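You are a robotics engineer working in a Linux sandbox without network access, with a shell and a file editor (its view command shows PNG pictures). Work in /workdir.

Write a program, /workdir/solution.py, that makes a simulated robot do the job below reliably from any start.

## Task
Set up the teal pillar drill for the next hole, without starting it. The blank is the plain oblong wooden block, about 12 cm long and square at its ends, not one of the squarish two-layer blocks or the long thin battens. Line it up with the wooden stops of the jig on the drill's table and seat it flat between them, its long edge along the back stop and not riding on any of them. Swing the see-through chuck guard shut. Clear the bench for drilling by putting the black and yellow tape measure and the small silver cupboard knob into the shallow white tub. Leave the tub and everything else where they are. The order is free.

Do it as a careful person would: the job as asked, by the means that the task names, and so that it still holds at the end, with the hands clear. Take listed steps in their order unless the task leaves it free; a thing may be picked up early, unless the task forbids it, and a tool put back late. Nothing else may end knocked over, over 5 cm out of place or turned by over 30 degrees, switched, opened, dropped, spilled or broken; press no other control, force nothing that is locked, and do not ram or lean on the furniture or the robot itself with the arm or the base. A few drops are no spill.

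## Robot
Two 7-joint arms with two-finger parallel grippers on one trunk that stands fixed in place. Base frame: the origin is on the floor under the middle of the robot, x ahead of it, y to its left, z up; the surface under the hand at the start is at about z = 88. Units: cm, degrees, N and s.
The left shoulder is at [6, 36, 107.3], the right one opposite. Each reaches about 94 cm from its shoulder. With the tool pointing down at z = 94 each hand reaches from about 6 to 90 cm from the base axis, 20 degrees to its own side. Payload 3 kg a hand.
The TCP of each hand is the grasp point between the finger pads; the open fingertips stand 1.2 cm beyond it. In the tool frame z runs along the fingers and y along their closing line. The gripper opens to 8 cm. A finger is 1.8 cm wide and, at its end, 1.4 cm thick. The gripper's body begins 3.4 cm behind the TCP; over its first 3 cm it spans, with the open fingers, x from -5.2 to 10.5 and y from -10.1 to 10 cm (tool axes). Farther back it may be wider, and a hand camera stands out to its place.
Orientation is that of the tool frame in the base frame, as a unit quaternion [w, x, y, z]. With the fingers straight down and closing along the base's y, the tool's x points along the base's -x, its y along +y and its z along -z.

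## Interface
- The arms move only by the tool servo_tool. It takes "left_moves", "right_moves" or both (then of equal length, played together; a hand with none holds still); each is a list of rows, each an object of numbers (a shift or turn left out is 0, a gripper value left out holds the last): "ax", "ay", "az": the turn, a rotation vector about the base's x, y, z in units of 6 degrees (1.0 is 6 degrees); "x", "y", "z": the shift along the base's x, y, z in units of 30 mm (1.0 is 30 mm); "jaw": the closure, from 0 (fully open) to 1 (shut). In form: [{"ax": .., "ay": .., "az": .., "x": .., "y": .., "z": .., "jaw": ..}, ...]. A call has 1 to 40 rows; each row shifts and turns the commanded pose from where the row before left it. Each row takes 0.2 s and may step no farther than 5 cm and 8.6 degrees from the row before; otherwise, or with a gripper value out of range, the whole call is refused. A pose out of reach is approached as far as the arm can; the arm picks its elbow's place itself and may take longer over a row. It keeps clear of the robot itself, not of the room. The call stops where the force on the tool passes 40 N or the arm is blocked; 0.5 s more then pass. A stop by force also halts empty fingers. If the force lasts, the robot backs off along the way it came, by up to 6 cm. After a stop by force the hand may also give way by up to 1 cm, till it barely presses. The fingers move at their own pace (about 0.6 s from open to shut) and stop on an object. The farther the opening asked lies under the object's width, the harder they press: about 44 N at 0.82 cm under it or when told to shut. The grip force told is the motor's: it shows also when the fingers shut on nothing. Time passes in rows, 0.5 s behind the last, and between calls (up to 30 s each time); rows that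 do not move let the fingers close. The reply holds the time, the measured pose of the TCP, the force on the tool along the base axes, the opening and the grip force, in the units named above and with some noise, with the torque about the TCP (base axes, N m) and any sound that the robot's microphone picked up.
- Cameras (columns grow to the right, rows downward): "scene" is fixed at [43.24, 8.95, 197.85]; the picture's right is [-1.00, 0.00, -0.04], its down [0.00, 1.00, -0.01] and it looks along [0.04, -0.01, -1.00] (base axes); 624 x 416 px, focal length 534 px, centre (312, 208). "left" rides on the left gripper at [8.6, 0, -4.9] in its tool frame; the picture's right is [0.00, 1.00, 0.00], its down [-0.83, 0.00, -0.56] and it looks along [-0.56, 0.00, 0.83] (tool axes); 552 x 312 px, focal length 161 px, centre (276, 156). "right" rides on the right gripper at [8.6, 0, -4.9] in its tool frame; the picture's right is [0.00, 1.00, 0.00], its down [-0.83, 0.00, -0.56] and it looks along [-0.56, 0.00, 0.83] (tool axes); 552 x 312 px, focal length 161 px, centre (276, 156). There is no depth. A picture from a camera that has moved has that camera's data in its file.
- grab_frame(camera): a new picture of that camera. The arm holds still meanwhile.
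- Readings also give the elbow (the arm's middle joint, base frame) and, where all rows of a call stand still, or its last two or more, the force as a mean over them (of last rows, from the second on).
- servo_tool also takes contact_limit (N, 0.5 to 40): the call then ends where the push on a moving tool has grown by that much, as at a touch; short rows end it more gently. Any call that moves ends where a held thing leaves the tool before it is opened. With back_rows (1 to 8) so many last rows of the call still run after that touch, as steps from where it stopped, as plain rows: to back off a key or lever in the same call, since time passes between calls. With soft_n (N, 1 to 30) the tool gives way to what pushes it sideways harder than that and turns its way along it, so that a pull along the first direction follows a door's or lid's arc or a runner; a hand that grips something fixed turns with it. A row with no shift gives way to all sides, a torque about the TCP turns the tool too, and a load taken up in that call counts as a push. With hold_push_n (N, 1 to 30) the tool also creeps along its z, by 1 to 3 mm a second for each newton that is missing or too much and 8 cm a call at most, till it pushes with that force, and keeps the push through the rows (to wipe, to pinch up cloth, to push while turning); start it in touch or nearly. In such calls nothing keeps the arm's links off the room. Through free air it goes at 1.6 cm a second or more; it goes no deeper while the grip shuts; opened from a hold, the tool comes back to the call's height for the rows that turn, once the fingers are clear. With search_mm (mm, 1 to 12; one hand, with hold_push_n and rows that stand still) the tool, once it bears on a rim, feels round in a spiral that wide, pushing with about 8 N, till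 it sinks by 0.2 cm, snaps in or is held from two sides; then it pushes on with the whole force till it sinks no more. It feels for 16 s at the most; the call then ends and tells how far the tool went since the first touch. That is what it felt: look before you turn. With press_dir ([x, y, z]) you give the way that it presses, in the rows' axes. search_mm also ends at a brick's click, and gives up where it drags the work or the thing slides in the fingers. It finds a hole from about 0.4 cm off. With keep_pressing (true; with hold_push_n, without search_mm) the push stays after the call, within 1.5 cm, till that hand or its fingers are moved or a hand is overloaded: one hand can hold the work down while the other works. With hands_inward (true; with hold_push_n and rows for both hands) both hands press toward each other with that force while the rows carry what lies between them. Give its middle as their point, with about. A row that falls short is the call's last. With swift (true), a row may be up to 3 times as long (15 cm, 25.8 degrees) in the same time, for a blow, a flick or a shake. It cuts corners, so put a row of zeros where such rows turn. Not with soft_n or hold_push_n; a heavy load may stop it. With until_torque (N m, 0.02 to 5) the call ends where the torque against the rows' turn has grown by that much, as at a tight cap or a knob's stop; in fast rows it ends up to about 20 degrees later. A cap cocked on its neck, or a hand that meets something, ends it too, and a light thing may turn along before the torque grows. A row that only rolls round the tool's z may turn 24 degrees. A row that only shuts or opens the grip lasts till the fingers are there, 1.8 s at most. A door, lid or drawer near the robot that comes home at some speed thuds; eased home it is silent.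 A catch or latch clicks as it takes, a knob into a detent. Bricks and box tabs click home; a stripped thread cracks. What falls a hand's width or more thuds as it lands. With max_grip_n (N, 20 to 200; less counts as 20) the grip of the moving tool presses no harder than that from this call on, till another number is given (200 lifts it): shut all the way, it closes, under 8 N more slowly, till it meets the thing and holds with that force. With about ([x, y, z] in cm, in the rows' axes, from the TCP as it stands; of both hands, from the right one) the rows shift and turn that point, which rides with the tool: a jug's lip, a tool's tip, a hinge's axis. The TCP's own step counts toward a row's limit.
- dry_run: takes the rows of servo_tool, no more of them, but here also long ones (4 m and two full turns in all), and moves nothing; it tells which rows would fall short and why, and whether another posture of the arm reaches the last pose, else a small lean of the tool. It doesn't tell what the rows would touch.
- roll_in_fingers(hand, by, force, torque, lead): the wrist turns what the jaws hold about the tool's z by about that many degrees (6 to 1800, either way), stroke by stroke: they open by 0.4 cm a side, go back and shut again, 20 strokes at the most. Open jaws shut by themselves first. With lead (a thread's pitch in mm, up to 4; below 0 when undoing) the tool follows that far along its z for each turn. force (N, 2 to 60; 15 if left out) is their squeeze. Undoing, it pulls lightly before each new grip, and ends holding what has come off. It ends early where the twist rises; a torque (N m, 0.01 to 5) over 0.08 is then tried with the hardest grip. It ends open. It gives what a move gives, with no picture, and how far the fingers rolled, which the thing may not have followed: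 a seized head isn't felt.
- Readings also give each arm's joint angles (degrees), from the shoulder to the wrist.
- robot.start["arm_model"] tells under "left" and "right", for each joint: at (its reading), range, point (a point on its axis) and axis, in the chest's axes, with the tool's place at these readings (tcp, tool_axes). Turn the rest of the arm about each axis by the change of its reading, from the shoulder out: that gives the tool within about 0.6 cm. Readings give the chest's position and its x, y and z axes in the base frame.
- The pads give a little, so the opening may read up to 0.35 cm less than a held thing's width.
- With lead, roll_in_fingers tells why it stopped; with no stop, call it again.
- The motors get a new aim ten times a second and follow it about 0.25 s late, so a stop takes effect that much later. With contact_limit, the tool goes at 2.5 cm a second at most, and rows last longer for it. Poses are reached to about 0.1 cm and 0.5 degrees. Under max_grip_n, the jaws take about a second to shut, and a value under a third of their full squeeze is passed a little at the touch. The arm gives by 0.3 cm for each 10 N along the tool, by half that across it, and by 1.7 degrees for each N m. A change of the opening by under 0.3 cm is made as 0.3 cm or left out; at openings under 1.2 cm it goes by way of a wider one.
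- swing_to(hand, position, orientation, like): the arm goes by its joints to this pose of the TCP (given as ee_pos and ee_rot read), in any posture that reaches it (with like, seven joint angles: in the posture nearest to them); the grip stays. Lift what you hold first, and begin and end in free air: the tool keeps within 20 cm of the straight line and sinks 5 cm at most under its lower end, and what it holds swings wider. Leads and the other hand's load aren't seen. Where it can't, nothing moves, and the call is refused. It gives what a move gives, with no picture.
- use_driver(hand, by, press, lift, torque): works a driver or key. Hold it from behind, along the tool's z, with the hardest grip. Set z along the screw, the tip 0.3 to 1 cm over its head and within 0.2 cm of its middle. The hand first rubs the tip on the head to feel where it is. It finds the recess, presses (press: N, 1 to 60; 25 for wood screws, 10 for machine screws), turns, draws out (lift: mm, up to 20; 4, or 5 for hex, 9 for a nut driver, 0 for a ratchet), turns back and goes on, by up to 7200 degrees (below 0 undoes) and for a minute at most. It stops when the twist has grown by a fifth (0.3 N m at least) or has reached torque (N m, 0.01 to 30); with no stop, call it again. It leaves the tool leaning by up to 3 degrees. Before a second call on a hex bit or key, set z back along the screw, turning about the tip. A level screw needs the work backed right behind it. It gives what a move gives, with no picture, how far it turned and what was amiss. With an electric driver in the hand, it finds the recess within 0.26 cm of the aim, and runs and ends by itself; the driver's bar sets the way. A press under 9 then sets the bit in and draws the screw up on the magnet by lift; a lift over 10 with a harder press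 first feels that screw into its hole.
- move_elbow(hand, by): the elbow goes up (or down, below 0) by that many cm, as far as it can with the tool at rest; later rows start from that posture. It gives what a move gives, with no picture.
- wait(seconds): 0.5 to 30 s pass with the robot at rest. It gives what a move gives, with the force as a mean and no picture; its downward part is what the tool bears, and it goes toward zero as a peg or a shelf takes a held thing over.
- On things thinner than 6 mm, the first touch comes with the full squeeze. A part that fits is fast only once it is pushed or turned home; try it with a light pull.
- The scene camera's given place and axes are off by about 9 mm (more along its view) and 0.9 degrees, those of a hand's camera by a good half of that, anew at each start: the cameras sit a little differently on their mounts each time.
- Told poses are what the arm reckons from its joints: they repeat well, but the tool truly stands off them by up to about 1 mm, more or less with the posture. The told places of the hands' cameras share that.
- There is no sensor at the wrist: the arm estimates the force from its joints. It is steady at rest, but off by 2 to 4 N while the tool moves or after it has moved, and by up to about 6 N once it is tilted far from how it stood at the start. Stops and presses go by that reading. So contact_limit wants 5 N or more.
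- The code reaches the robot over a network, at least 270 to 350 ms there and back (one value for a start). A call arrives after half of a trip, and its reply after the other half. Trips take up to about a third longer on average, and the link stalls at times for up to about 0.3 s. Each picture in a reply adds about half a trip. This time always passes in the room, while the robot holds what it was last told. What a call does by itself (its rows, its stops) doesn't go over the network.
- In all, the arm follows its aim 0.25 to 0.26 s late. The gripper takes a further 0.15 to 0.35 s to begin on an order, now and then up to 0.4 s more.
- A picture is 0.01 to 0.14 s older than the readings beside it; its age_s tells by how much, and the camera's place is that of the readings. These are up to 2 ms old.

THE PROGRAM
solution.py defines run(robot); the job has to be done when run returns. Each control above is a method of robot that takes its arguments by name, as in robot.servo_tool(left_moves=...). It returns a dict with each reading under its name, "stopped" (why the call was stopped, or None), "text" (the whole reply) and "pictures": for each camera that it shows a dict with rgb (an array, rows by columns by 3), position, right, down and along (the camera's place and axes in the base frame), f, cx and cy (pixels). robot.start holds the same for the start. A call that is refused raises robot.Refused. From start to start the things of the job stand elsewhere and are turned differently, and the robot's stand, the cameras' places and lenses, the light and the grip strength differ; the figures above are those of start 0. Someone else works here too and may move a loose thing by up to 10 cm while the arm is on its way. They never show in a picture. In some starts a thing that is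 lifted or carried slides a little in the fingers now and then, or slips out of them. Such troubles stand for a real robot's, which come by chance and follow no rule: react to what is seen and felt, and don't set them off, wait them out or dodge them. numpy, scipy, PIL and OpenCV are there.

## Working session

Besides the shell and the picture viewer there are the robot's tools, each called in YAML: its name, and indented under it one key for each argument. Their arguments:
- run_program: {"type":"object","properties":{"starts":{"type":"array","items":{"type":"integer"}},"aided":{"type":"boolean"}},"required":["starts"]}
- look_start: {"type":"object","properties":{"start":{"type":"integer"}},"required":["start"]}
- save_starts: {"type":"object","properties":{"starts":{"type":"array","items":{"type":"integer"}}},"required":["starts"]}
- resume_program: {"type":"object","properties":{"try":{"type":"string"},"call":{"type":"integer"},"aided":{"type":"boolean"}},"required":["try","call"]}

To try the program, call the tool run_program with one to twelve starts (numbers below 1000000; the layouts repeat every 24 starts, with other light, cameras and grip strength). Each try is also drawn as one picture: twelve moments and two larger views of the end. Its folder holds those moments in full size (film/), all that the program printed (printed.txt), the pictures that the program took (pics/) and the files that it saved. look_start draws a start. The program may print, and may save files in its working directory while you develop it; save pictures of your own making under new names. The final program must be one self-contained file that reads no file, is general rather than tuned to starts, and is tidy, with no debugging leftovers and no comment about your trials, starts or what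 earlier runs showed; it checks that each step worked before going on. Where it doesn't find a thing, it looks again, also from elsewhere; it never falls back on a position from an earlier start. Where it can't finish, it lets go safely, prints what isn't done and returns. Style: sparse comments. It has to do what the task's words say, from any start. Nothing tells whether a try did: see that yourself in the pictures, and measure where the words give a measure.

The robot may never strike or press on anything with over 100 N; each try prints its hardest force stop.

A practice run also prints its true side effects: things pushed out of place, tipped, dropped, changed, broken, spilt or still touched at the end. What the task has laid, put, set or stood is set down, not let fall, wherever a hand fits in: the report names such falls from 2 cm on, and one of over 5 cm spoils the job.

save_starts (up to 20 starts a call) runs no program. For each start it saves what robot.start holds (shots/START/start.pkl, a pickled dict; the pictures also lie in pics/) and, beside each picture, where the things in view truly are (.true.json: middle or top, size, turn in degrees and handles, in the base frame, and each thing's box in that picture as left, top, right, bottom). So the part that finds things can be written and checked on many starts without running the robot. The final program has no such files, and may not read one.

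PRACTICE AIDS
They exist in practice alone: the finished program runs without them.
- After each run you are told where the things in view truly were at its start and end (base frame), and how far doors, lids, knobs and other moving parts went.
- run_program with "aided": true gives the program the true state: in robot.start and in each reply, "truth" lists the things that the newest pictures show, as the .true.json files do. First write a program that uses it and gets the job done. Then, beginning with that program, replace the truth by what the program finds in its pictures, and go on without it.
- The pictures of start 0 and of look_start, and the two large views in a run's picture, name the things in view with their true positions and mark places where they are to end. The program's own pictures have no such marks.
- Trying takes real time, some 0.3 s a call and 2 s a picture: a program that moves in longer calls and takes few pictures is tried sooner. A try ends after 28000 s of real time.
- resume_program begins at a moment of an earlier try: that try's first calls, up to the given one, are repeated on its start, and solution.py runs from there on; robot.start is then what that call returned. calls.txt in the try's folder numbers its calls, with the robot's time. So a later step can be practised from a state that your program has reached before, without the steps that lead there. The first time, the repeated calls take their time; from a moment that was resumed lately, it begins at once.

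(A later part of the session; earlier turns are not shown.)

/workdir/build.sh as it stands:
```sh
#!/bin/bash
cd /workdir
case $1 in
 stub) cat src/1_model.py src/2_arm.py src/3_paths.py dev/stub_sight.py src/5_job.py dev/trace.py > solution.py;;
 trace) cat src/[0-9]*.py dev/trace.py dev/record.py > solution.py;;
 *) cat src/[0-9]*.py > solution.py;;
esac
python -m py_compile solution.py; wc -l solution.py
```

```bash
cd /workdir && sed -n 291,560p src/4_sight.py; cat dev/trace.py dev/record.py
```

```text
def evidence(shape, views, poses, tolerance):
    """Agreement, weight and merit for each pose."""
    support, weight = np.zeros((2, len(poses)))
    for view, i in product(views, range(0, len(poses), 4000)):
        agreement, share = view.match(shape, poses[i:i + 4000], tolerance)
        support[i:i + 4000] += share * agreement
        weight[i:i + 4000] += share
    return support / (weight + 1e-6), weight, support / (weight + 0.35)


def climb(rate, poses, spread, tolerance, random, keep=24, settle=lambda poses: poses):
    """Scatter the best poses ever more narrowly; spread maps unit noise to a twist in their own frame."""
    scale = 1.0
    while True:
        poses = poses[np.argsort(-rate(poses, tolerance * scale))[:keep]]
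        if tolerance * scale < 0.06:
            return poses[0]
        scatter = twist(random.normal(size=(len(poses), 14, 6)) @ spread.T * scale * (np.arange(14) > 0)[:, None])
        poses = settle((poses[:, None] @ scatter).reshape(-1, 4, 4))
        scale, keep = scale * 0.72, max(16, keep // 2)


class Sight:
    """Keeps the scene up to date, and learns from the drill's edges how the cameras really sit."""
    CAMERAS = ("right", "left", "scene")
    DOUBTS = np.r_[[0.35] * 3, [0.4] * 3, [0.35] * 3, [0.4] * 3, 0.7, 0.7, 1.3, [0.7] * 3, 2.5, 2.5, 4]

    def __init__(self, robot, scene, arms):
        self.robot, self.scene, self.arms = robot, scene, arms
        self.random = np.random.default_rng(0)
        self.shapes = {"drill": drill_shape(), "guard": guard_shape(), "blank": blank_shape(0.5)}
        self.convincing = {"tub": 0.33, "blank": 0.44, "tape": 0.31, "knob": 0.39}
        self.state, self.covariance, self.fitted, self.views = np.zeros(21), None, set(), []

    def view(self, camera, picture=None):
        picture = picture or self.robot.grab_frame(camera=camera)["pictures"][camera]
        centres, radii = zip(*(arm.spheres(arm.joints[None], hand_spheres(arm.opening)) for arm in self.arms))
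        return View(camera, picture, (np.concatenate(centres, axis=1)[0], np.concatenate(radii) + 0.35))

    def poses(self, view, state):
        """The camera's and the drill's pose in a state of three mounting errors and the drill's place."""
        first = 6 * self.CAMERAS.index(view.camera)
        return view.told @ twist(state[first:first + 6]), shift(*state[18:20]) @ turn(z=state[20])

    def find_drill(self, pictures):
        """Place the drill by its colours, then by its edges; tells whether it was found."""
        views = [self.view(camera, pictures.get(camera)) for camera in self.CAMERAS[::-1]]
        grid = np.array(list(product(np.arange(10, 125, 2.5), np.arange(-110, 110, 2.5), range(-90, 91, 6))))
        bearing = np.degrees(np.arctan2(grid[:, 1], grid[:, 0]))
        grid = grid[(abs(bearing - grid[:, 2]) < 70) & (abs(np.hypot(grid[:, 0], grid[:, 1]) - 90) < 45)]
        landmarks = SimpleNamespace(probes={name: np.array(points) for name, points in DRILL_LANDMARKS.items()})

        def rate(poses, tolerance):
            return np.concatenate([sum(total for view in views for total, _ in view.match_colours(landmarks, inv(view.pose) @ part, 0.8 + tolerance / 2))
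                                   for part in np.array_split(poses, len(poses) // 8000 + 1)])

        poses = twist(np.c_[grid[:, :2], np.zeros((len(grid), 3)), grid[:, 2]])
        best = climb(rate, poses, np.diag([1.2, 1.2, 0, 0, 0, 3]), 2.0, self.random, keep=100)
        self.report = rate(best[None], 0)[0]
        if rate(best[None], 0)[0] < 18:
            return False
        self.state[18:] = *best[:2, 3], heading(best)
        self.scene.drill = best
        self.recalibrate(views)
        return True

    def shade(self, views, without=()):
        """Mark what the robot, the fixtures and the other things hide."""
        things = [*self.scene.things.values(), *(arm.held() for arm in self.arms if arm.load)]
        for view in views:
            depths = [view.fixed]
            for thing in things:
                if thing.name == "tub" and "tub" not in without:
                    depths.append(view.sphere_depths(apply(thing.pose, lathe([(7.4, 2.2), (7.3, 1.0), (7.2, -0.6)], 36)), [0.8] * 108))
                elif thing.name not in without:
                    depths.append(view.box_depths(thing.pose, [np.outer(thing.size, [-0.53, 0.53]).ravel()]))
            if "guard" not in without:
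                depths.append(view.box_depths(guard_frame(self.scene.drill, self.scene.guard), GUARD_BOXES))
            view.cover = np.min(depths, axis=0)

    def prepare(self, view, pose):
        view.pose, drill = pose, self.scene.drill
        body = view.sphere_depths(*view.robot)
        view.fixed = np.minimum(body, cv2.dilate(view.box_depths(drill, [BENCH_BOX, *DRILL_BOXES.values(), *stop_boxes()]), np.ones((3, 3))))
        self.shade([view])
        spots = apply(inv(view.pose) @ drill, list(product(np.arange(-31, 20, 2), np.arange(-60, 38, 2), [BENCH])))
        _, x, y, visible = view.locate(spots, 1.0)
        visible &= view.rgb[y, x, 1] < 235
        if visible.sum() > 20:
            view.bench = np.median(view.image[y[visible], x[visible]], axis=0)

    def best_fit(self, view, shape, pose, covariance):
        """Like View.fit, but from several starts if the pose is in doubt."""
        def rate(poses, tolerance):
            return evidence(shape, [view], poses, tolerance)[2]

        spread, doubt = np.linalg.cholesky(covariance), np.sqrt(np.diag(covariance)[:3].max())
        starts = [pose]
        for _ in range(int(np.clip(doubt * 4 + 0.4, 0, 4))):
            guesses = pose @ twist(self.random.normal(size=(int(1500 * max(doubt, 1)), 6)) @ spread.T * 1.2)
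            starts.append(climb(rate, guesses, spread * 0.35, min(doubt * 0.6, 0.6), self.random, 50))
        fits = [view.fit(shape, pose, covariance, untwist(inv(pose) @ start)) for start in starts]
        return max(fits, key=lambda fit: rate((pose @ twist(fit[0]))[None], 0)[0] - 0.002 * fit[0] @ inv(covariance) @ fit[0])

    def align(self, view, doubt):
        """A Kalman update from the drill's edges, with this much new doubt about the camera's mount."""
        pose, own = self.scene.drill @ shift(z=TABLE), np.arange(21) // 6 == self.CAMERAS.index(view.camera)

        def apparent(state):
            camera, drill = self.poses(view, state)
            return untwist(inv(pose) @ view.pose @ inv(camera) @ drill @ shift(z=TABLE))

        covariance = self.covariance + np.diag(own * doubt * self.DOUBTS) ** 2
        slopes = np.transpose([apparent(self.state + step) for step in 0.01 * np.eye(21)]) / 0.01
        before = slopes @ (covariance + np.diag(own * np.resize([0.1] * 3 + [0.15] * 3, 21)) ** 2) @ slopes.T + 0.05 ** 2 * np.eye(6)
        step, after, share = self.best_fit(view, self.shapes["drill"], pose, before)
        gain = covariance @ slopes.T @ inv(before)
        view.report = share, step @ inv(before) @ step, step, np.sqrt(np.diag(after))
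        return SimpleNamespace(share=share * (step @ inv(before) @ step < 30), state=self.state + gain @ step,
                               covariance=covariance - gain @ (before - after) @ gain.T,
                               camera=shift(z=TABLE) @ inv(pose @ twist(step)) @ view.pose)

    def calibrate(self, view):
        """Learn from a picture, doubting its camera anew if it fits badly. The fixed camera has only one thing to tell."""
        self.prepare(view, self.poses(view, self.state)[0])
        fit = self.align(view, 0.1)
        if fit.share < 0.8 and evidence(self.shapes["drill"], [view], (self.scene.drill @ shift(z=TABLE))[None], 0)[1] > 0.3:
            second = self.align(view, 1.0)
            if second.share > max(fit.share + 0.15, 0.88):
                fit = second
                self.fitted.discard(view.camera)
        if fit.share > 0.75 and not (view.camera == "scene" and "scene" in self.fitted):
            self.state, self.covariance = fit.state, fit.covariance
            self.scene.shift_to(self.poses(view, self.state)[1])
            self.fitted.add(view.camera)
            self.prepare(view, self.scene.drill @ fit.camera)
        return fit.share > 0.75

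    def recalibrate(self, views):
        """Start afresh from these views, the clearest first."""
        self.state[:18], self.covariance, self.fitted, self.views = 0, np.diag(self.DOUBTS ** 2), set(), views
        for view in [view for view in views if not self.calibrate(view)]:
            self.calibrate(view)

    def locate(self, thing, views, poses, tolerance, keep=24, leaning=0):
        """The best place near any of these poses. A thing that has a pose stays there unless the pictures move it."""
        shape = thing_shape(thing.name, thing.size)
        turning = 0 if thing.name == "tub" or thing.size == SIZES["knob"] else 9
        spread = block_diag(*[poses[0, :3, :3].T] * 2) * [1, 1, 0, leaning, leaning, turning] * tolerance * 0.6
        known = thing.pose is not None
        inertia = known and 0.02 / np.clip(evidence(shape, views, poses[:1], 0)[1], 0.3, 1) ** 2

        def rate(poses, tolerance):
            merit = evidence(shape, views, poses, tolerance)[2]
            if not known:
                return merit
            return merit - inertia * norm(apply(poses, thing.corners()) - apply(thing.pose, thing.corners()), axis=-1).mean(axis=1)

        best = climb(rate, self.scene.settle(thing, poses), spread, tolerance, self.random, keep, lambda poses: self.scene.settle(thing, poses))
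        return Sighting(replace(thing, pose=best), *(value[0] for value in evidence(shape, views, best[None], 0.16)))

    def scan(self, name, views, avoid=None):
        """Look for a thing all over the bench, in each way that it can lie."""
        spots = np.array(list(product(np.arange(BENCH_EDGE + 0.5, 24), np.arange(-62, 38), [BENCH + 1])))
        if name != "tub":
            boxes = [*NEIGHBOUR_BOXES, (9, 33, -14, 14, 0, 200) if name == "blank" else DRILL_BOXES["base"]]
            clutter = [prism(np.eye(4), *box) for box in boxes]
            spots = spots[(sphere_gaps(spots, 0, clutter) > 0) | self.scene.over_tub(apply(self.scene.drill, spots))]
        if avoid is not None: spots = spots[norm(spots[:, :2] - avoid[:2], axis=1) > avoid[2]]
        spots = apply(self.scene.drill, spots)
        tops = self.scene.settle(Thing(name, None, SIZES[name]), twist(np.c_[spots, 0 * spots]))[:, :3, 3]
        spots = spots[np.any([view.locate(apply(inv(view.pose), tops), 6.0)[3] for view in views], axis=0)]
        sightings = []
        for rank, (size, stance, yaws) in enumerate(STANCES[name] if len(spots) else []):
            poses = twist(np.c_[spots, 0 * spots])[:, None] @ [turn(z=yaw) @ turn(y=stance) for yaw in yaws]
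            sighting = self.locate(Thing(name, None, size), views, poses.reshape(-1, 4, 4), 0.7, keep=400)
            sightings.append(replace(sighting, merit=sighting.merit - 0.04 * rank))
        return sightings

    def judge_blank(self, sighting, views):
        """From close by: whether the blank is rather propped up on something, or lies in the jig."""
        thing, best = sighting.thing, sighting
        if sighting.agreement < 0.7:
            leaning = self.locate(thing, views, np.array([thing.pose] * 24), 1.2, leaning=9)
            body = thing.spheres()
            propped = clearance(apply(leaning.thing.pose, body[:, :3]), body[:, 3], self.scene.solids(["blank"])[1:]) < 0.6
            if propped and leaning.merit > max(self.convincing["blank"], best.merit + 0.06):
                best = leaning
        if self.scene.near_jig(thing):
            pose = self.scene.drill @ shift(z=TABLE + thing.size[2] / 2) @ turn(z=90)
            seated = self.locate(replace(thing, pose=pose), views, pose[None], 0.2)
            if seated.merit > best.merit - (0.12 if self.scene.seated() else 0.02):
                best = seated
        return best

    def follow(self, name, views):
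        """Bring one thing up to date; tells whether it was seen. How the blank lies in the jig shows only from close by."""
        def close(thing):
            return [view for view in views if norm(view.pose[:3, 3] - thing.middle) < 42]

        def track(views):
            return self.locate(replace(thing, pose=levelled(thing)), views, levelled(thing)[None], 0.6)

        self.shade(views, [name])
        thing, near = self.scene.things.get(name), None
        if thing:
            near = track(close(thing))
            if near.weight < 0.45 and not (name == "blank" and self.scene.seated()):
                near = track(views)
                if norm(near.thing.middle - thing.middle) < 1 and name not in self.scene.lost and not close(thing):
                    near.thing = thing
            if near.weight < 0.25 and name not in self.scene.lost:
                return False
        best = near if near and near.weight >= 0.25 else None
        if not best or best.agreement < 0.55:
            for rival in self.scan(name, views):
                if rival.merit > max(self.convincing[name], best.merit + 0.04 if best else 0):
                    best = rival
        if best and name == "blank" and close(best.thing):
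            best = self.judge_blank(best, close(best.thing))
        self.reports[name] = near, best
        if best and best.agreement > 0.3:
            self.scene.things[name] = best.thing
            if close(best.thing) or not self.scene.near_jig(best.thing):
                self.scene.lost.discard(name)
                return True
        elif not near or near.weight < 0.45:
            return False
        self.scene.lost.add(name)
        return False

    def follow_guard(self, views):
        self.shade(views, ["guard"])
        angles = np.r_[self.scene.guard, np.arange(0, 101)]
        agreement, weight, _ = evidence(self.shapes["guard"], views, np.array([guard_frame(self.scene.drill, angle) for angle in angles]), 0.16)
        merit = (agreement - 0.2) * weight / (weight + 0.35) - 0.001 * abs(angles - self.scene.guard)
        self.reports["guard"] = angles[merit.argmax()], merit.max(), merit[0], weight[0]
        if merit.max() > merit[0] + 0.04 and abs(angles[merit.argmax()] - angles[0]) > 6:
            self.scene.guard = angles[merit.argmax()]

    def look(self, *cameras):
        """Take pictures and bring the scene up to date."""
        for view in self.views:
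            view.maps.clear()
        views = self.views = [self.view(camera) for camera in cameras]
        self.reports = {}
        for view in views:
            self.calibrate(view)
        self.follow_guard(views)
        held = [arm.load.name for arm in self.arms if arm.load]
        return {name for name in self.convincing if name not in held and self.follow(name, views)}

    def blank_in_hand(self, arm):
        """The tool's pose in the frame of the blank that it holds, which can slide and pivot between the pads."""
        view = self.view(arm.side)
        self.calibrate(view)
        self.shade([view], ["blank"])
        axes, pivot = arm.grip.pose[:3, :3], arm.grip.pose[:3, 3]
        spread = np.block([[axes, np.radians(np.cross(pivot, axes.T).T)], [0 * axes, axes]]) * [0.7, 0.25, 0.7, 0.6, 5, 0.6]
        firm, slid = (self.best_fit(view, self.shapes["blank"], arm.held().pose, spread * scale @ (spread * scale).T)
                      for scale in ([0.4, 1, 0.25, 1, 0.1, 1], 1))
        step, _, share = slid if slid[2] > firm[2] + 0.07 else firm
        self.reports = {"hand": (share, step)}
        return inv(twist(step)) @ arm.grip.pose if share > 0.6 else arm.grip.pose




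import time as _time
def _trace():
    command = Mover.command
    def traced(self, control, **a):
        r = command(self, control, **a)
        arm = next((x for x in self.arms if x.side == a.get('hand') or x.side + '_moves' in a), None)
        if arm is not None and self.scene.drill is not None:
            extra = ''
            if control == 'swing_to':
                extra = f"dq {abs(np.degrees(arm.joints) - a['like']).max():.0f}"
            elif control == 'servo_tool':
                extra = f"lim {a.get('contact_limit')} rows {len(a[arm.side + '_moves'])}"
            heard = [self.robot.last.get('heard')] * ('heard' in self.robot.last) + [l for l in self.robot.last_text.split('\n') if 'sound' in l.lower() or 'hear' in l.lower()] if hasattr(self.robot, 'last_text') else ''
            print(f"  {self.robot.n:3d} {control[:5]} {arm.side[0]} {(inv(self.scene.drill) @ arm.pose)[:3, 3].round(2)} w {arm.opening:.2f}/{self.robot.last[arm.side + '_grip_force']:.0f} F {arm.force.round(0)} {extra} {r or ''} {heard or ''}")
        return r
    Mover.command = traced
    for name in ('survey', 'search', 'let_go', 'plan', 'pick', 'put', 'insert', 'swing_guard', 'park', 'inspect', 'release', 'nudge', 'lay_askew'):
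        def wrap(f, name=name):
            def g(self, *a, **k):
                if not (name == 'park' and a[0].parked):
                    print(name, *[x.side if isinstance(x, Arm) else x for x in a if isinstance(x, (str, Arm))])
                return f(self, *a, **k)
            return g
        if hasattr(Job, name): setattr(Job, name, wrap(getattr(Job, name)))
_trace()
class _Spy:
    def __init__(s, robot): s._r = robot; s.last_text = ''; s.n = 0; s.frames = []; s.last = robot.start
    def __getattr__(s, n):
        v = getattr(s._r, n)
        if n in ('servo_tool', 'swing_to', 'wait', 'grab_frame'):
            def g(**a):
                s.n += 1
                r = v(**a); r['call'] = s.n
                if n != 'grab_frame': s.last_text = r['text']; s.last = r
                else: s.frames.append(r)
                return r
            return g
        return v
_run = run
def run(robot):
    import builtins
    np.set_printoptions(suppress=True)
    with open('trace.txt', 'w') as log:
        def both(*a, **k):
            builtins.print(*a, file=log, flush=True)
            if a and str(a[0]).startswith(('Setback', 'Not done', 'The drill', '!')): builtins.print(*a)
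        globals()['print'] = both
        _run(_Spy(robot))


import json as _json
_NAMES = {'fixing block': 'blank', 'tape measure': 'tape', 'cupboard knob': 'knob', 'shallow white tub': 'tub'}
def _record():
    log, state = [], {'replies': [], 'drill': None}
    def wrap(name, kind):
        f = getattr(Sight, name)
        def g(self, *a):
            t0 = _time.process_time()
            arms = {x.side: dict(pose=x.pose.tolist(), joints=x.joints.tolist(), opening=x.opening, load=x.load and [x.load.name, list(x.load.size)], grip=x.load and x.grip.pose.tolist()) for x in self.arms}
            self.robot.frames = [self.robot.start] if kind == 'begin' else []
            r = f(self, *a)
            replies = self.robot.frames
            T = {t['name']: t for x in replies for t in x.get('truth', [])}
            log.append(dict(kind=kind, pics=[(x.get('call', 0), c) for x in replies for c in x['pictures']], truth=list(T.values()), arms=arms))
            with open('looks.json', 'w') as o: _json.dump(log, o)
            sc = self.scene
            if 'drill jig' in T: state['drill'] = shift(*T['drill jig']['top'][:2]) @ turn(z=T['drill jig']['yaw'] + 90)
            line = f"  [{len(log) - 1}] {kind} {''.join(c[0] for x in replies for c in x['pictures'])}"
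            if sc.drill is None: print(line); return r
            if kind != 'hand': line += ' fit ' + ','.join(f'{v.report[0]:.2f}' for v in self.views)
            if state['drill'] is not None:
                e = inv(state['drill']) @ sc.drill; line += f" D{np.round([*e[:2, 3], heading(e)], 2)}"
            if kind == 'hand':
                P = a[0].pose @ inv(r); Q = inv(sc.drill) @ P
                line += f" share {self.reports['hand'][0]:.2f} step {self.reports['hand'][1].round(2)} at {Q[:3, 3].round(2)} up {Q[2, :2].round(3)}"
                if 'fixing block' in T: line += f" true {(inv(state['drill']) @ shift(*T['fixing block']['centre']))[:3, 3].round(2)} tilt {T['fixing block']['tilt']}"
            if kind == 'look':
                bad = ''
                for n, m in _NAMES.items():
                    if m in [x.load.name for x in self.arms if x.load]: continue
                    if m in sc.lost: line += f' |{m} LOST'; continue
                    if m not in self.reports or not self.reports[m][1]: continue
                    near, best = self.reports[m]; P = sc.things[m].pose
                    line += f" |{m} a{best.agreement:.2f} w{best.weight:.1f}" + (f"*{(inv(sc.drill) @ P)[:3, 3].round(1)}" if best is not near else '')
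                    if n in T:
                        e = norm(P[:3, 3] - T[n]['centre']); line += f" e{e:.1f}"
                        if e > 1.5 and len(log) > 4: bad += f" {m} off {e:.1f}"
                line += f" g{sc.guard:.0f}"
                if 'chuck guard' in T and abs(T['chuck guard']['now'] - sc.guard) > 7: bad += f" guard {sc.guard} vs {T['chuck guard']['now']}"
                if bad: print(f'! look {len(log) - 1}:' + bad)
            print(line, f'{_time.process_time() - t0:.1f}s')
            return r
        setattr(Sight, name, g)
    wrap('find_drill', 'begin'); wrap('look', 'look'); wrap('blank_in_hand', 'hand')
_record()
```

```bash
cd /workdir && ./build.sh trace
```

```text
1759 solution.py
```

run_program:
  starts: [0,4,14]
  aided: true

```text
start 0: the program ran to its end; ended at 352 s after 152 calls; force stops 0; side effects: none; picture: runs/011_start0/film.png
truly, at the start (base frame, cm): fixing block middle [56.3, -2.2, 90.2], turned 45.0 degrees; drill jig top [76.0, 15.0, 102.0], turned -90.0 degrees; chuck guard middle [60.0, 21.6, 120.4], turned to 90.0 degrees (shut 0.0, open 100.0); tape measure middle [53.6, 11.9, 91.3], turned -70.0 degrees; shallow white tub middle [59.6, -22.1, 90.8], turned -9.0 degrees; cupboard knob middle [50.3, 26.1, 89.3], turned 32.0 degrees; drill start button middle [66.9, 17.2, 133.2], slid to -0.0 (shut 0.0, open 0.4); drill stop button middle [66.9, 12.8, 133.2], slid to -0.0 (shut 0.0, open 0.4); drill feed lever middle [76.2, 4.7, 138.2], turned to -0.0 degrees (shut 0.0, open 95.0); drill quill middle [76.0, 15.0, 128.3], slid to -0.0 (shut 0.0, open 6.5); drill chuck middle [76.0, 15.0, 120.4], turned to 0.0 degrees (shut 0.0, open 360.0); drill speed dial middle [82.0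, 22.7, 133.5], turned to 0.0 degrees (shut 0.0, open 90.0)
truly, at the end (base frame, cm): fixing block middle [76.2, 14.9, 104.2], turned 90.0 degrees; drill jig top [76.0, 15.0, 102.0], turned -90.0 degrees; chuck guard middle [69.5, 13.7, 120.4], turned to 0.0 degrees (shut 0.0, open 100.0); tape measure middle [58.1, -20.7, 91.7], turned -80.0 degrees; shallow white tub middle [59.6, -22.1, 90.8], turned -9.0 degrees; cupboard knob middle [63.0, -23.6, 89.7], turned 50.0 degrees
truly, parts that move: chuck guard turns from 0 (shut) to 100 (open) degrees: 90 at the start, 0 to 90 on the way, 0 at the end; drill start button slides from 0 (shut) to 4 (open) mm: -0 at the start, -0 to -0 on the way, -0 at the end; drill stop button slides from 0 (shut) to 4 (open) mm: -0 at the start, -0 to -0 on the way, -0 at the end; drill feed lever turns from 0 (shut) to 95 (open) degrees: -0 at the start, -0 to -0 on the way, -0 at the end; drill quill slides from 0 (shut) to 65 (open) mm: -0 at the start, -0 to -0 on the way, -0 at the end; drill chuck turns from 0 (shut) to 360 (open) degrees: 0 at the start, 0 to 0 on the way, 0 at the end; drill speed dial turns from 0 (shut) to 90 (open) degrees: 0 at the start, 0 to 0 on the way, 0 at the end; sanding disc turns from 0 (shut) to 360 (open) degrees: -0 at the start, -0 to -0 on the way, -0 at the end
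The drill is set up.

start 4: the program ran to its end; ended at 595 s after 349 calls; force stops 0; side effects: white dish was pushed out of place; picture: runs/011_start4/film.png
truly, at the start (base frame, cm): fixing block middle [79.9, -7.9, 90.2], turned -114.0 degrees; drill jig top [81.0, 15.0, 102.0], turned -90.0 degrees; chuck guard middle [65.0, 21.6, 120.4], turned to 90.0 degrees (shut 0.0, open 100.0); tape measure middle [59.4, 13.4, 91.3], turned -113.0 degrees; shallow white tub middle [62.8, -24.0, 90.8], turned 88.0 degrees; cupboard knob middle [53.4, 23.0, 89.3], turned -96.0 degrees; drill start button middle [71.9, 17.2, 133.2], slid to -0.0 (shut 0.0, open 0.4); drill stop button middle [71.9, 12.8, 133.2], slid to -0.0 (shut 0.0, open 0.4); drill feed lever middle [81.2, 4.7, 138.2], turned to -0.0 degrees (shut 0.0, open 95.0); drill quill middle [81.0, 15.0, 128.3], slid to -0.0 (shut 0.0, open 6.5); drill chuck middle [81.0, 15.0, 120.4], turned to 0.0 degrees (shut 0.0, open 360.0)
truly, at the end (base frame, cm): fixing block middle [81.1, 14.9, 104.2], turned -90.0 degrees; drill jig top [81.0, 15.0, 102.0], turned -90.0 degrees; chuck guard middle [74.5, 13.7, 120.4], turned to 0.0 degrees (shut 0.0, open 100.0); tape measure middle [68.1, -26.4, 91.7], turned -140.0 degrees; shallow white tub middle [67.0, -25.3, 90.8], turned 129.0 degrees; cupboard knob middle [66.8, -20.6, 89.7], turned -85.0 degrees
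truly, parts that move: chuck guard turns from 0 (shut) to 100 (open) degrees: 90 at the start, 0 to 90 on the way, 0 at the end; drill start button slides from 0 (shut) to 4 (open) mm: -0 at the start, -0 to -0 on the way, -0 at the end; drill stop button slides from 0 (shut) to 4 (open) mm: -0 at the start, -0 to -0 on the way, -0 at the end; drill feed lever turns from 0 (shut) to 95 (open) degrees: -0 at the start, -0 to -0 on the way, -0 at the end; drill quill slides from 0 (shut) to 65 (open) mm: -0 at the start, -0 to -0 on the way, -0 at the end; drill chuck turns from 0 (shut) to 360 (open) degrees: 0 at the start, 0 to 0 on the way, 0 at the end; sanding disc turns from 0 (shut) to 360 (open) degrees: -0 at the start, -0 to -0 on the way, -0 at the end; air clamp valve turns from 0 (shut) to 90 (open) degrees: -0 at the start, -0 to -0 on the way, -0 at the end
Setback: no way to set the tape down
Setback: no way to set the tape down
Setback: no way to set the tape down
Setback: no way to set the tape down
Setback: no way to set the tape down
Setback: no way to set the tape down
Setback: no way to set the tape down
Setback: no way to set the tape down
Setback: no way to set the tape down
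Setback: the tape slipped out of the fingers
The drill is set up.

start 14: the program ran to its end; ended at 374 s after 175 calls; force stops 0; side effects: none; picture: runs/011_start14/film.png
truly, at the start (base frame, cm): fixing block middle [60.7, 52.8, 90.2], turned 122.0 degrees; drill jig top [50.2, 71.4, 102.0], turned -45.0 degrees; chuck guard middle [34.1, 64.8, 120.4], turned to 90.0 degrees (shut 0.0, open 100.0); tape measure middle [38.9, 49.3, 91.3], turned -164.0 degrees; shallow white tub middle [63.6, 31.3, 90.8], turned 56.0 degrees; cupboard knob middle [25.4, 55.5, 89.3], turned 140.0 degrees; drill stop button middle [45.3, 63.4, 133.2], slid to -0.0 (shut 0.0, open 0.4); drill start button middle [42.2, 66.6, 133.2], slid to -0.0 (shut 0.0, open 0.4); drill feed lever middle [57.6, 64.3, 138.2], turned to -0.0 degrees (shut 0.0, open 95.0); drill quill middle [50.2, 71.4, 128.3], slid to -0.0 (shut 0.0, open 6.5); drill chuck middle [50.2, 71.4, 120.4], turned to 0.0 degrees (shut 0.0, open 360.0)
truly, at the end (base frame, cm): fixing block middle [50.5, 71.5, 104.2], turned 135.0 degrees; drill jig top [50.2, 71.4, 102.0], turned -45.0 degrees; chuck guard middle [46.5, 66.0, 120.4], turned to 0.0 degrees (shut 0.0, open 100.0); tape measure middle [64.9, 30.0, 91.7], turned -140.0 degrees; shallow white tub middle [63.6, 31.3, 90.8], turned 56.0 degrees; cupboard knob middle [61.1, 32.7, 89.7], turned -62.0 degrees; drill start button middle [42.2, 66.6, 133.2], slid to -0.0 (shut 0.0, open 0.4); drill stop button middle [45.3, 63.4, 133.2], slid to -0.0 (shut 0.0, open 0.4); drill quill middle [50.2, 71.4, 128.3], slid to -0.0 (shut 0.0, open 6.5); drill chuck middle [50.2, 71.4, 120.4], turned to 0.0 degrees (shut 0.0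, open 360.0); clamp ram middle [6.4, 101.1, 101.1], slid to -0.0 (shut 0.0, open 7.0); air clamp valve middle [7.4, 88.4, 92.0], turned to -0.0 degrees (shut 0.0, open 90.0); drill feed lever middle [57.6, 64.3, 138.2], turned to -0.0 degrees (shut 0.0, open 95.0)
truly, parts that move: chuck guard turns from 0 (shut) to 100 (open) degrees: 90 at the start, 0 to 90 on the way, 0 at the end; drill stop button slides from 0 (shut) to 4 (open) mm: -0 at the start, -0 to -0 on the way, -0 at the end; drill start button slides from 0 (shut) to 4 (open) mm: -0 at the start, -0 to -0 on the way, -0 at the end; drill feed lever turns from 0 (shut) to 95 (open) degrees: -0 at the start, -0 to -0 on the way, -0 at the end; drill quill slides from 0 (shut) to 65 (open) mm: -0 at the start, -0 to -0 on the way, -0 at the end; drill chuck turns from 0 (shut) to 360 (open) degrees: 0 at the start, 0 to 0 on the way, 0 at the end; clamp ram slides from 0 (shut) to 70 (open) mm: -0 at the start, -0 to -0 on the way, -0 at the end; air clamp valve turns from 0 (shut) to 90 (open) degrees: -0 at the start, -0 to -0 on the way, -0 at the end
! look 18: tape off 1.8
The drill is set up.
```

```bash
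cd /workdir && grep -v "swing " runs/011_start4/trace.txt | cut -c1-220 | sed -n 1,150p
```

```text
survey
  [0] begin srl fit 0.99,1.00,0.97 D[-0.14 -0.4  -0.34] 5.2s
park right
park left
  [1] look s fit 1.00 D[-0.14 -0.4  -0.34] |blank a0.70 w0.9*[ -1.2 -23.   90.2] e0.6 |tape a0.75 w0.7*[-21.7  -1.6  91.4] e0.4 |knob a0.84 w0.7*[-27.7   7.9  89.4] e0.3 |tub a0.85 w0.9*[-18.  -39.3  90.8] e0.6 g90 4.1s
inspect
  [2] look rs fit 0.99,0.99 D[ 0.02  0.   -0.2 ] |blank a0.66 w0.6 e0.2 |tape a0.57 w0.8 e0.2 |knob a0.78 w1.5 e0.1 g90 1.8s
inspect
park right
  [3] look ls fit 0.98,0.99 D[ 0.05 -0.   -0.19] |blank a0.64 w1.7 e0.2 |tape a0.68 w0.8 e0.2 |knob a0.85 w0.7 e0.1 |tub a0.84 w0.9 e0.2 g90 1.5s
search blank
search tape
search knob
search tub
search blank
plan blank
pick right blank
park left
   29 servo r [-64.98 -87.58 129.68] w 7.41/0 F [-1.  1. -1.] lim None rows 3  
  [4] look rs fit 0.98,1.00 D[ 0.08  0.03 -0.17] |blank a0.92 w0.9 e0.0 |tape a0.70 w0.9 e0.2 |knob a0.81 w0.7 e0.1 |tub a0.72 w0.4 e0.1 g90 1.5s
   36 servo r [ -5.9  -34.01  96.29] w 7.41/0 F [ 0. -3. -2.] lim 14 rows 1  
   37 servo r [ -4.29 -30.54  93.74] w 7.41/0 F [ 1. -3. -1.] lim 14 rows 4  
  [5] look r fit 0.98 D[ 0.08  0.04 -0.16] |blank a0.93 w0.9 e0.1 |tape a0.75 w0.4 e0.2 g90 0.7s
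   39 servo r [ -4.29 -30.6   93.67] w 7.41/0 F [ 1. -3. -2.] lim 14 rows 1  
   40 servo r [ -2.87 -27.21  91.24] w 7.41/0 F [ 1. -4. -2.] lim 14 rows 3  
   41 servo r [ -2.88 -27.19  91.24] w 4.41/27 F [ 1. -3. -3.] lim None rows 3  
   42 servo r [ -2.83 -27.18  95.68] w 4.41/27 F [ 2. -2. -4.] lim None rows 5  
insert right
  [6] hand r D[ 0.07  0.03 -0.19] share 0.94 step [ 0.1  -0.08 -0.12 -0.01  0.02 -0.17] at [ -9.11 -12.96 107.53] up [-0.    -0.136] true [ -9.2 -13.  107.6] tilt 8 0.8s
   51 servo r [ -6.46 -13.68 108.1 ] w 4.41/27 F [-0. -1. -4.] lim 14 rows 4  
  [7] hand r D[ 0.07  0.02 -0.2 ] share 1.00 step [ 0.1   0.03 -0.14 -0.02  0.15  0.02] at [ -6.23  -8.87 106.87] up [-0.001 -0.137] true [ -6.3  -9.  107. ] tilt 8 0.8s
   53 servo r [ -0.51  -4.71 107.27] w 4.41/27 F [ 0. -4. -3.] lim 14 rows 8  
  [8] hand r D[ 0.07  0.02 -0.2 ] share 0.90 step [-0.02 -0.02  0.21 -0.   -0.03  0.34] at [ -0.28   0.08 106.25] up [-0.002 -0.148] true [ -0.3  -0.1 106.3] tilt 8 0.7s
   55 servo r [ -0.52  -4.79 107.06] w 4.41/27 F [-1. -4. -2.] lim 10 rows 2  
   56 servo r [ -0.36  -4.78 105.55] w 4.41/27 F [ 1. -2. -2.] lim 7 rows 9  
  [9] hand r D[ 0.07  0.03 -0.2 ] share 0.98 step [-0.1   0.12 -0.14  0.02  0.04 -0.39] at [ -0.26  -0.09 104.39] up [ 0.002 -0.135] true [ -0.2  -0.2 104.5] tilt 8 0.5s
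   58 servo r [ -0.23  -4.71 105.49] w 4.41/27 F [-0. -3. -2.] lim 5 rows 3 stopped in row 3 (right hand): the force on the tool changed by as much as was asked; the commanded pose now lies on the row's line, as far alon
release right
   59 servo r [ -0.22  -4.77 105.42] w 5.70/0 F [-0. -3. -2.] lim None rows 3  
   60 servo r [ -0.74  -9.7  108.83] w 5.70/0 F [ 2. -2. -4.] lim None rows 6  
  [10] look r fit 0.86 D[ 0.08  0.03 -0.2 ] |blank a0.88 w0.9*[ -0.1  -0.1 104.2] e0.1 |tape a0.85 w0.7 e0.1 |knob a0.74 w0.8 e0.1 g90 0.4s
   62 servo r [ -9.29 -17.7  108.63] w 5.70/0 F [ 1. -3. -2.] lim 14 rows 8  
search knob
search tub
plan knob
pick right knob
   63 servo r [ -9.29 -17.69 108.64] w 6.38/0 F [ 1. -3. -2.] lim None rows 3  
  [11] look rs fit 1.00,0.99 D[ 0.04  0.02 -0.19] |tape a0.65 w0.5 e0.1 |knob a0.75 w0.8 e0.1 |tub a0.84 w0.9 e0.1 g90 1.5s
   70 servo r [-27.77   8.03  98.58] w 6.38/0 F [ 1. -1. -2.] lim 14 rows 1  
   71 servo r [-27.75   8.    93.91] w 6.38/0 F [-1. -1.  0.] lim 14 rows 4  
  [12] look r fit 0.98 D[ 0.02  0.02 -0.18] |tape a0.77 w0.3 e0.2 |knob a0.63 w0.8 e0.1 g90 0.7s
   73 servo r [-27.69   7.86  93.95] w 6.38/0 F [ 0. -1. -1.] lim 14 rows 1  
   74 servo r [-27.74   7.99  89.41] w 6.38/0 F [-1. -1.  0.] lim 14 rows 4  
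   75 servo r [-27.73   8.    89.44] w 3.27/27 F [-1. -1.  0.] lim None rows 3  
   76 servo r [-27.69   7.91  93.88] w 3.27/27 F [-1.  1. -2.] lim None rows 5  
put right
  [13] look rs fit 0.72,1.00 D[ 0.02  0.02 -0.18] |tape a0.75 w0.7 e0.1 |tub a0.80 w0.5 e0.1 g90 1.4s
   83 servo r [-14.57 -39.12  93.  ] w 3.27/27 F [-0.  0. -0.] lim 7 rows 7  
   84 servo r [-14.66 -39.04  90.62] w 3.27/27 F [-0.  0. -1.] lim 6 rows 10  
release right
   85 servo r [-14.66 -39.04  90.63] w 4.67/0 F [-0.  0. -1.] lim None rows 3  
   86 servo r [-14.71 -39.13  97.59] w 4.67/0 F [-1. -1. -2.] lim None rows 7  
  [14] look r fit 0.59 D[ 0.02  0.02 -0.18] |knob a0.71 w0.8 e0.1 |tub a0.79 w0.5 e0.1 g90 0.6s
search tape
search tub
plan tape
pick right tape
   88 servo r [-14.71 -39.1   97.59] w 6.16/0 F [-0. -1. -2.] lim None rows 3  
  [15] look rs fit 0.86,0.97 D[ 0.01 -0.   -0.14] |tape a0.80 w0.8 e0.1 |knob a0.82 w0.7 e0.2 |tub a0.81 w0.9 e0.2 g90 1.7s
   92 servo r [-22.95  -4.98 101.06] w 6.16/0 F [-0.  0. -1.] lim 14 rows 1  
   93 servo r [-22.42  -3.47  96.84] w 6.16/0 F [ 0. -2. -1.] lim 14 rows 4  
  [16] look r fit 0.94 D[ 0.01 -0.   -0.15] |tape a0.79 w0.8 e0.2 g90 0.7s
   95 servo r [-22.44  -3.44  96.86] w 6.16/0 F [ 0. -1. -1.] lim 14 rows 1  
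   96 servo r [-21.92  -2.14  92.65] w 6.16/0 F [ 0. -0.  0.] lim 14 rows 3  
   97 servo r [-21.9   -2.15  92.67] w 3.19/27 F [0. 0. 0.] lim None rows 3  
   98 servo r [-21.91  -2.13  97.05] w 3.19/27 F [ 1. -0. -5.] lim None rows 5  
put right
  [17] look rs fit 1.00,1.00 D[ 0.02  0.01 -0.13] |knob a0.56 w1.3*[-14.2 -41.9  89.8] e0.2 |tub a0.82 w0.7*[-17.7 -44.   90.8] e0.2 g90 3.9s
  105 servo r [-18.6  -42.99  95.68] w 3.19/27 F [-1. -0. -4.] lim 7 rows 9 stopped in row 9 (right hand): the force on the tool changed by as much as was asked; the commanded pose now lies on the row's line, as far alon
  106 servo r [-18.72 -43.33 101.01] w 3.19/27 F [-0. -1. -5.] lim None rows 4  
  [18] look rs fit 1.00,1.00 D[ 0.02  0.01 -0.13] |knob a0.63 w0.6 e0.1 |tub a0.90 w0.7 e0.1 g90 1.5s
  110 servo r [-19.14 -43.97  95.65] w 3.19/28 F [ 0. -1. -3.] lim 7 rows 7 stopped in row 7 (right hand): the force on the tool changed by as much as was asked; the commanded pose now lies on the row's line, as far alon
  111 servo r [-19.24 -44.04 101.03] w 3.19/27 F [ 0. -1. -5.] lim None rows 4  
  [19] look rs fit 1.00,1.00 D[ 0.02  0.01 -0.12] |knob a0.61 w1.2*[-14.2 -41.9  89.8] e0.2 |tub a0.89 w0.7 e0.1 g90 3.5s
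  115 servo r [-19.29 -43.98  95.65] w 3.19/27 F [-0. -1. -4.] lim 7 rows 7 stopped in row 7 (right hand): the force on the tool changed by as much as was asked; the commanded pose now lies on the row's line, as far alon
  116 servo r [-19.32 -44.04 101.03] w 3.19/27 F [ 1. -1. -6.] lim None rows 4  
  [20] look rs fit 1.00,1.00 D[ 0.02  0.01 -0.12] |knob a0.58 w0.6 e0.2 |tub a0.90 w0.7 e0.1 g90 1.6s
  120 servo r [-19.35 -44.01  95.67] w 3.19/26 F [ 1. -1. -4.] lim 7 rows 7 stopped in row 7 (right hand): the force on the tool changed by as much as was asked; the commanded pose now lies on the row's line, as far alon
  121 servo r [-19.22 -43.95 101.  ] w 3.19/27 F [-1. -2. -6.] lim None rows 4  
Setback: no way to set the tape down
  [21] look rs fit 1.00,1.00 D[ 0.02  0.01 -0.12] |knob a0.57 w0.6 e0.3 |tub a0.89 w0.7 e0.1 g90 1.4s
put right
  [22] look rs fit 0.83,1.00 D[ 0.02  0.01 -0.14] g90 1.5s
  128 servo r [-14.35 -26.31  95.19] w 3.19/27 F [ 1.  2. -4.] lim 7 rows 3  
  129 servo r [-14.35 -26.29  95.19] w 3.19/27 F [ 1.  1. -4.] lim 6 rows 12 stopped in row 3 (right hand): the force on the tool changed by as much as was asked; the commanded pose now lies on the row's line, as far alo
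  130 servo r [-14.32 -26.29  96.52] w 3.19/27 F [ 1. -0. -5.] lim None rows 1  
  [23] look rs fit 0.88,1.00 D[ 0.02  0.   -0.14] g90 1.5s
  134 servo r [-14.38 -26.28  95.17] w 3.19/27 F [ 0. -0. -3.] lim 7 rows 3  
  135 servo r [-14.38 -26.27  95.16] w 3.19/27 F [ 0. -0. -4.] lim 6 rows 12 stopped in row 2 (right hand): the force on the tool changed by as much as was asked; the commanded pose now lies on the row's line, as far alo
  136 servo r [-14.32 -26.29  96.54] w 3.19/27 F [-0. -1. -5.] lim None rows 1  
  [24] look rs fit 0.86,1.00 D[ 0.02 -0.   -0.15] g90 1.4s
  140 servo r [-14.3  -26.3   95.14] w 3.19/27 F [-0. -1. -2.] lim 7 rows 3  
  141 servo r [-14.3  -26.29  95.13] w 3.19/26 F [ 0. -2. -4.] lim 6 rows 12 stopped in row 3 (right hand): the force on the tool changed by as much as was asked; the commanded pose now lies on the row's line, as far alo
  142 servo r [-14.37 -26.3   96.62] w 3.19/27 F [-0. -1. -6.] lim None rows 1  
  [25] look rs fit 0.77,1.00 D[ 0.02 -0.   -0.16] g90 1.4s
  146 servo r [-14.33 -26.33  95.12] w 3.19/27 F [-1. -1. -2.] lim 7 rows 3  
  147 servo r [-14.32 -26.32  95.11] w 3.19/28 F [ 0. -0. -4.] lim 6 rows 12 stopped in row 3 (right hand): the force on the tool changed by as much as was asked; the commanded pose now lies on the row's line, as far alo
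  148 servo r [-14.42 -26.35  96.59] w 3.19/27 F [ 0.  0. -5.] lim None rows 2  
Setback: no way to set the tape down
  [26] look rs fit 0.82,1.00 D[ 0.02 -0.01 -0.16] g90 1.5s
put right
  [27] look rs fit 0.81,1.00 D[ 0.02 -0.01 -0.16] g90 1.5s
  154 servo r [-14.36 -26.34  95.14] w 3.19/26 F [ 1.  1. -3.] lim 7 rows 3  
  155 servo r [-14.35 -26.31  95.11] w 3.19/27 F [ 1.  0. -3.] lim 6 rows 12 stopped in row 3 (right hand): the force on the tool changed by as much as was asked; the commanded pose now lies on the row's line, as far alo
  156 servo r [-14.34 -26.25  96.63] w 3.19/27 F [-0.  0. -6.] lim None rows 2  
  [28] look rs fit 0.77,1.00 D[ 0.02 -0.01 -0.16] g90 1.3s
  160 servo r [-14.41 -26.32  95.15] w 3.19/27 F [ 0.  1. -5.] lim 7 rows 3  
  161 servo r [-14.4  -26.29  95.11] w 3.19/27 F [ 0.  0. -5.] lim 6 rows 12 stopped in row 2 (right hand): the force on the tool changed by as much as was asked; the commanded pose now lies on the row's line, as far alo
  162 servo r [-14.32 -26.26  96.59] w 3.19/27 F [ 0. -0. -5.] lim None rows 2  
  [29] look rs fit 0.76,1.00 D[ 0.02 -0.01 -0.16] g90 1.4s
  166 servo r [-14.38 -26.33  95.14] w 3.19/27 F [ 1. -1. -4.] lim 7 rows 3  
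  167 servo r [-14.33 -26.3   95.07] w 3.19/27 F [ 1. -2. -4.] lim 6 rows 12 stopped in row 3 (right hand): the force on the tool changed by as much as was asked; the commanded pose now lies on the row's line, as far alo
  168 servo r [-14.4  -26.29  96.62] w 3.19/27 F [ 1. -1. -5.] lim None rows 2  
  [30] look rs fit 0.80,1.00 D[ 0.02 -0.01 -0.16] g90 1.5s
  172 servo r [-14.29 -26.35  95.69] w 3.15/27 F [ 1. -2. -4.] lim 7 rows 3 stopped in row 3 (right hand): the force on the tool changed by as much as was asked; the commanded pose now lies on the row's line, as far alon
  173 servo r [-14.41 -26.38  96.63] w 3.15/27 F [ 1. -1. -5.] lim None rows 1  
Setback: no way to set the tape down
  [31] look rs fit 0.81,0.99 D[ 0.02 -0.01 -0.16] g90 1.4s
put right
  [32] look rs fit 0.79,1.00 D[ 0.02 -0.01 -0.16] g90 1.4s
  179 servo r [-14.31 -26.31  95.55] w 3.15/27 F [ 1. -1. -4.] lim 7 rows 3 stopped in row 3 (right hand): the force on the tool changed by as much as was asked; the commanded pose now lies on the row's line, as far alon
  180 servo r [-14.49 -26.26  96.62] w 3.15/27 F [ 1.  0. -5.] lim None rows 1  
  [33] look rs fit 0.72,1.00 D[ 0.02 -0.01 -0.16] g90 1.4s
  184 servo r [-14.26 -26.25  95.57] w 3.15/27 F [ 1. -1. -4.] lim 7 rows 3 stopped in row 3 (right hand): the force on the tool changed by as much as was asked; the commanded pose now lies on the row's line, as far alon
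  185 servo r [-14.42 -26.33  96.56] w 3.15/27 F [ 2. -0. -6.] lim None rows 1  
  [34] look rs fit 0.74,1.00 D[ 0.02 -0.01 -0.16] g90 1.4s
  189 servo r [-14.41 -26.34  95.55] w 3.15/27 F [ 1.  0. -4.] lim 7 rows 3 stopped in row 3 (right hand): the force on the tool changed by as much as was asked; the commanded pose now lies on the row's line, as far alon
  190 servo r [-14.44 -26.26  96.61] w 3.15/27 F [ 1. -0. -4.] lim None rows 1  
  [35] look rs fit 0.84,1.00 D[ 0.02 -0.01 -0.16] g90 1.5s
  194 servo r [-14.26 -26.35  95.57] w 3.15/27 F [ 2.  0. -3.] lim 7 rows 3 stopped in row 3 (right hand): the force on the tool changed by as much as was asked; the commanded pose now lies on the row's line, as far alon
  195 servo r [-14.38 -26.21  96.56] w 3.15/27 F [ 1. -0. -6.] lim None rows 1  
Setback: no way to set the tape down
  [36] look rs fit 0.79,1.00 D[ 0.02 -0.01 -0.16] g90 1.6s
put right
  [37] look rs fit 0.79,1.00 D[ 0.02 -0.01 -0.16] g90 1.6s
  201 servo r [-14.32 -26.37  95.53] w 3.15/27 F [ 2.  1. -3.] lim 7 rows 3 stopped in row 3 (right hand): the force on the tool changed by as much as was asked; the commanded pose now lies on the row's line, as far alon
  202 servo r [-14.45 -26.27  96.61] w 3.15/27 F [ 1.  0. -4.] lim None rows 1  
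  [38] look rs fit 0.75,1.00 D[ 0.02 -0.01 -0.16] g90 1.5s
  206 servo r [-14.34 -26.39  95.54] w 3.15/27 F [ 0. -1. -3.] lim 7 rows 3 stopped in row 3 (right hand): the force on the tool changed by as much as was asked; the commanded pose now lies on the row's line, as far alon
  207 servo r [-14.38 -26.22  96.57] w 3.15/27 F [ 0.  0. -6.] lim None rows 1  
```

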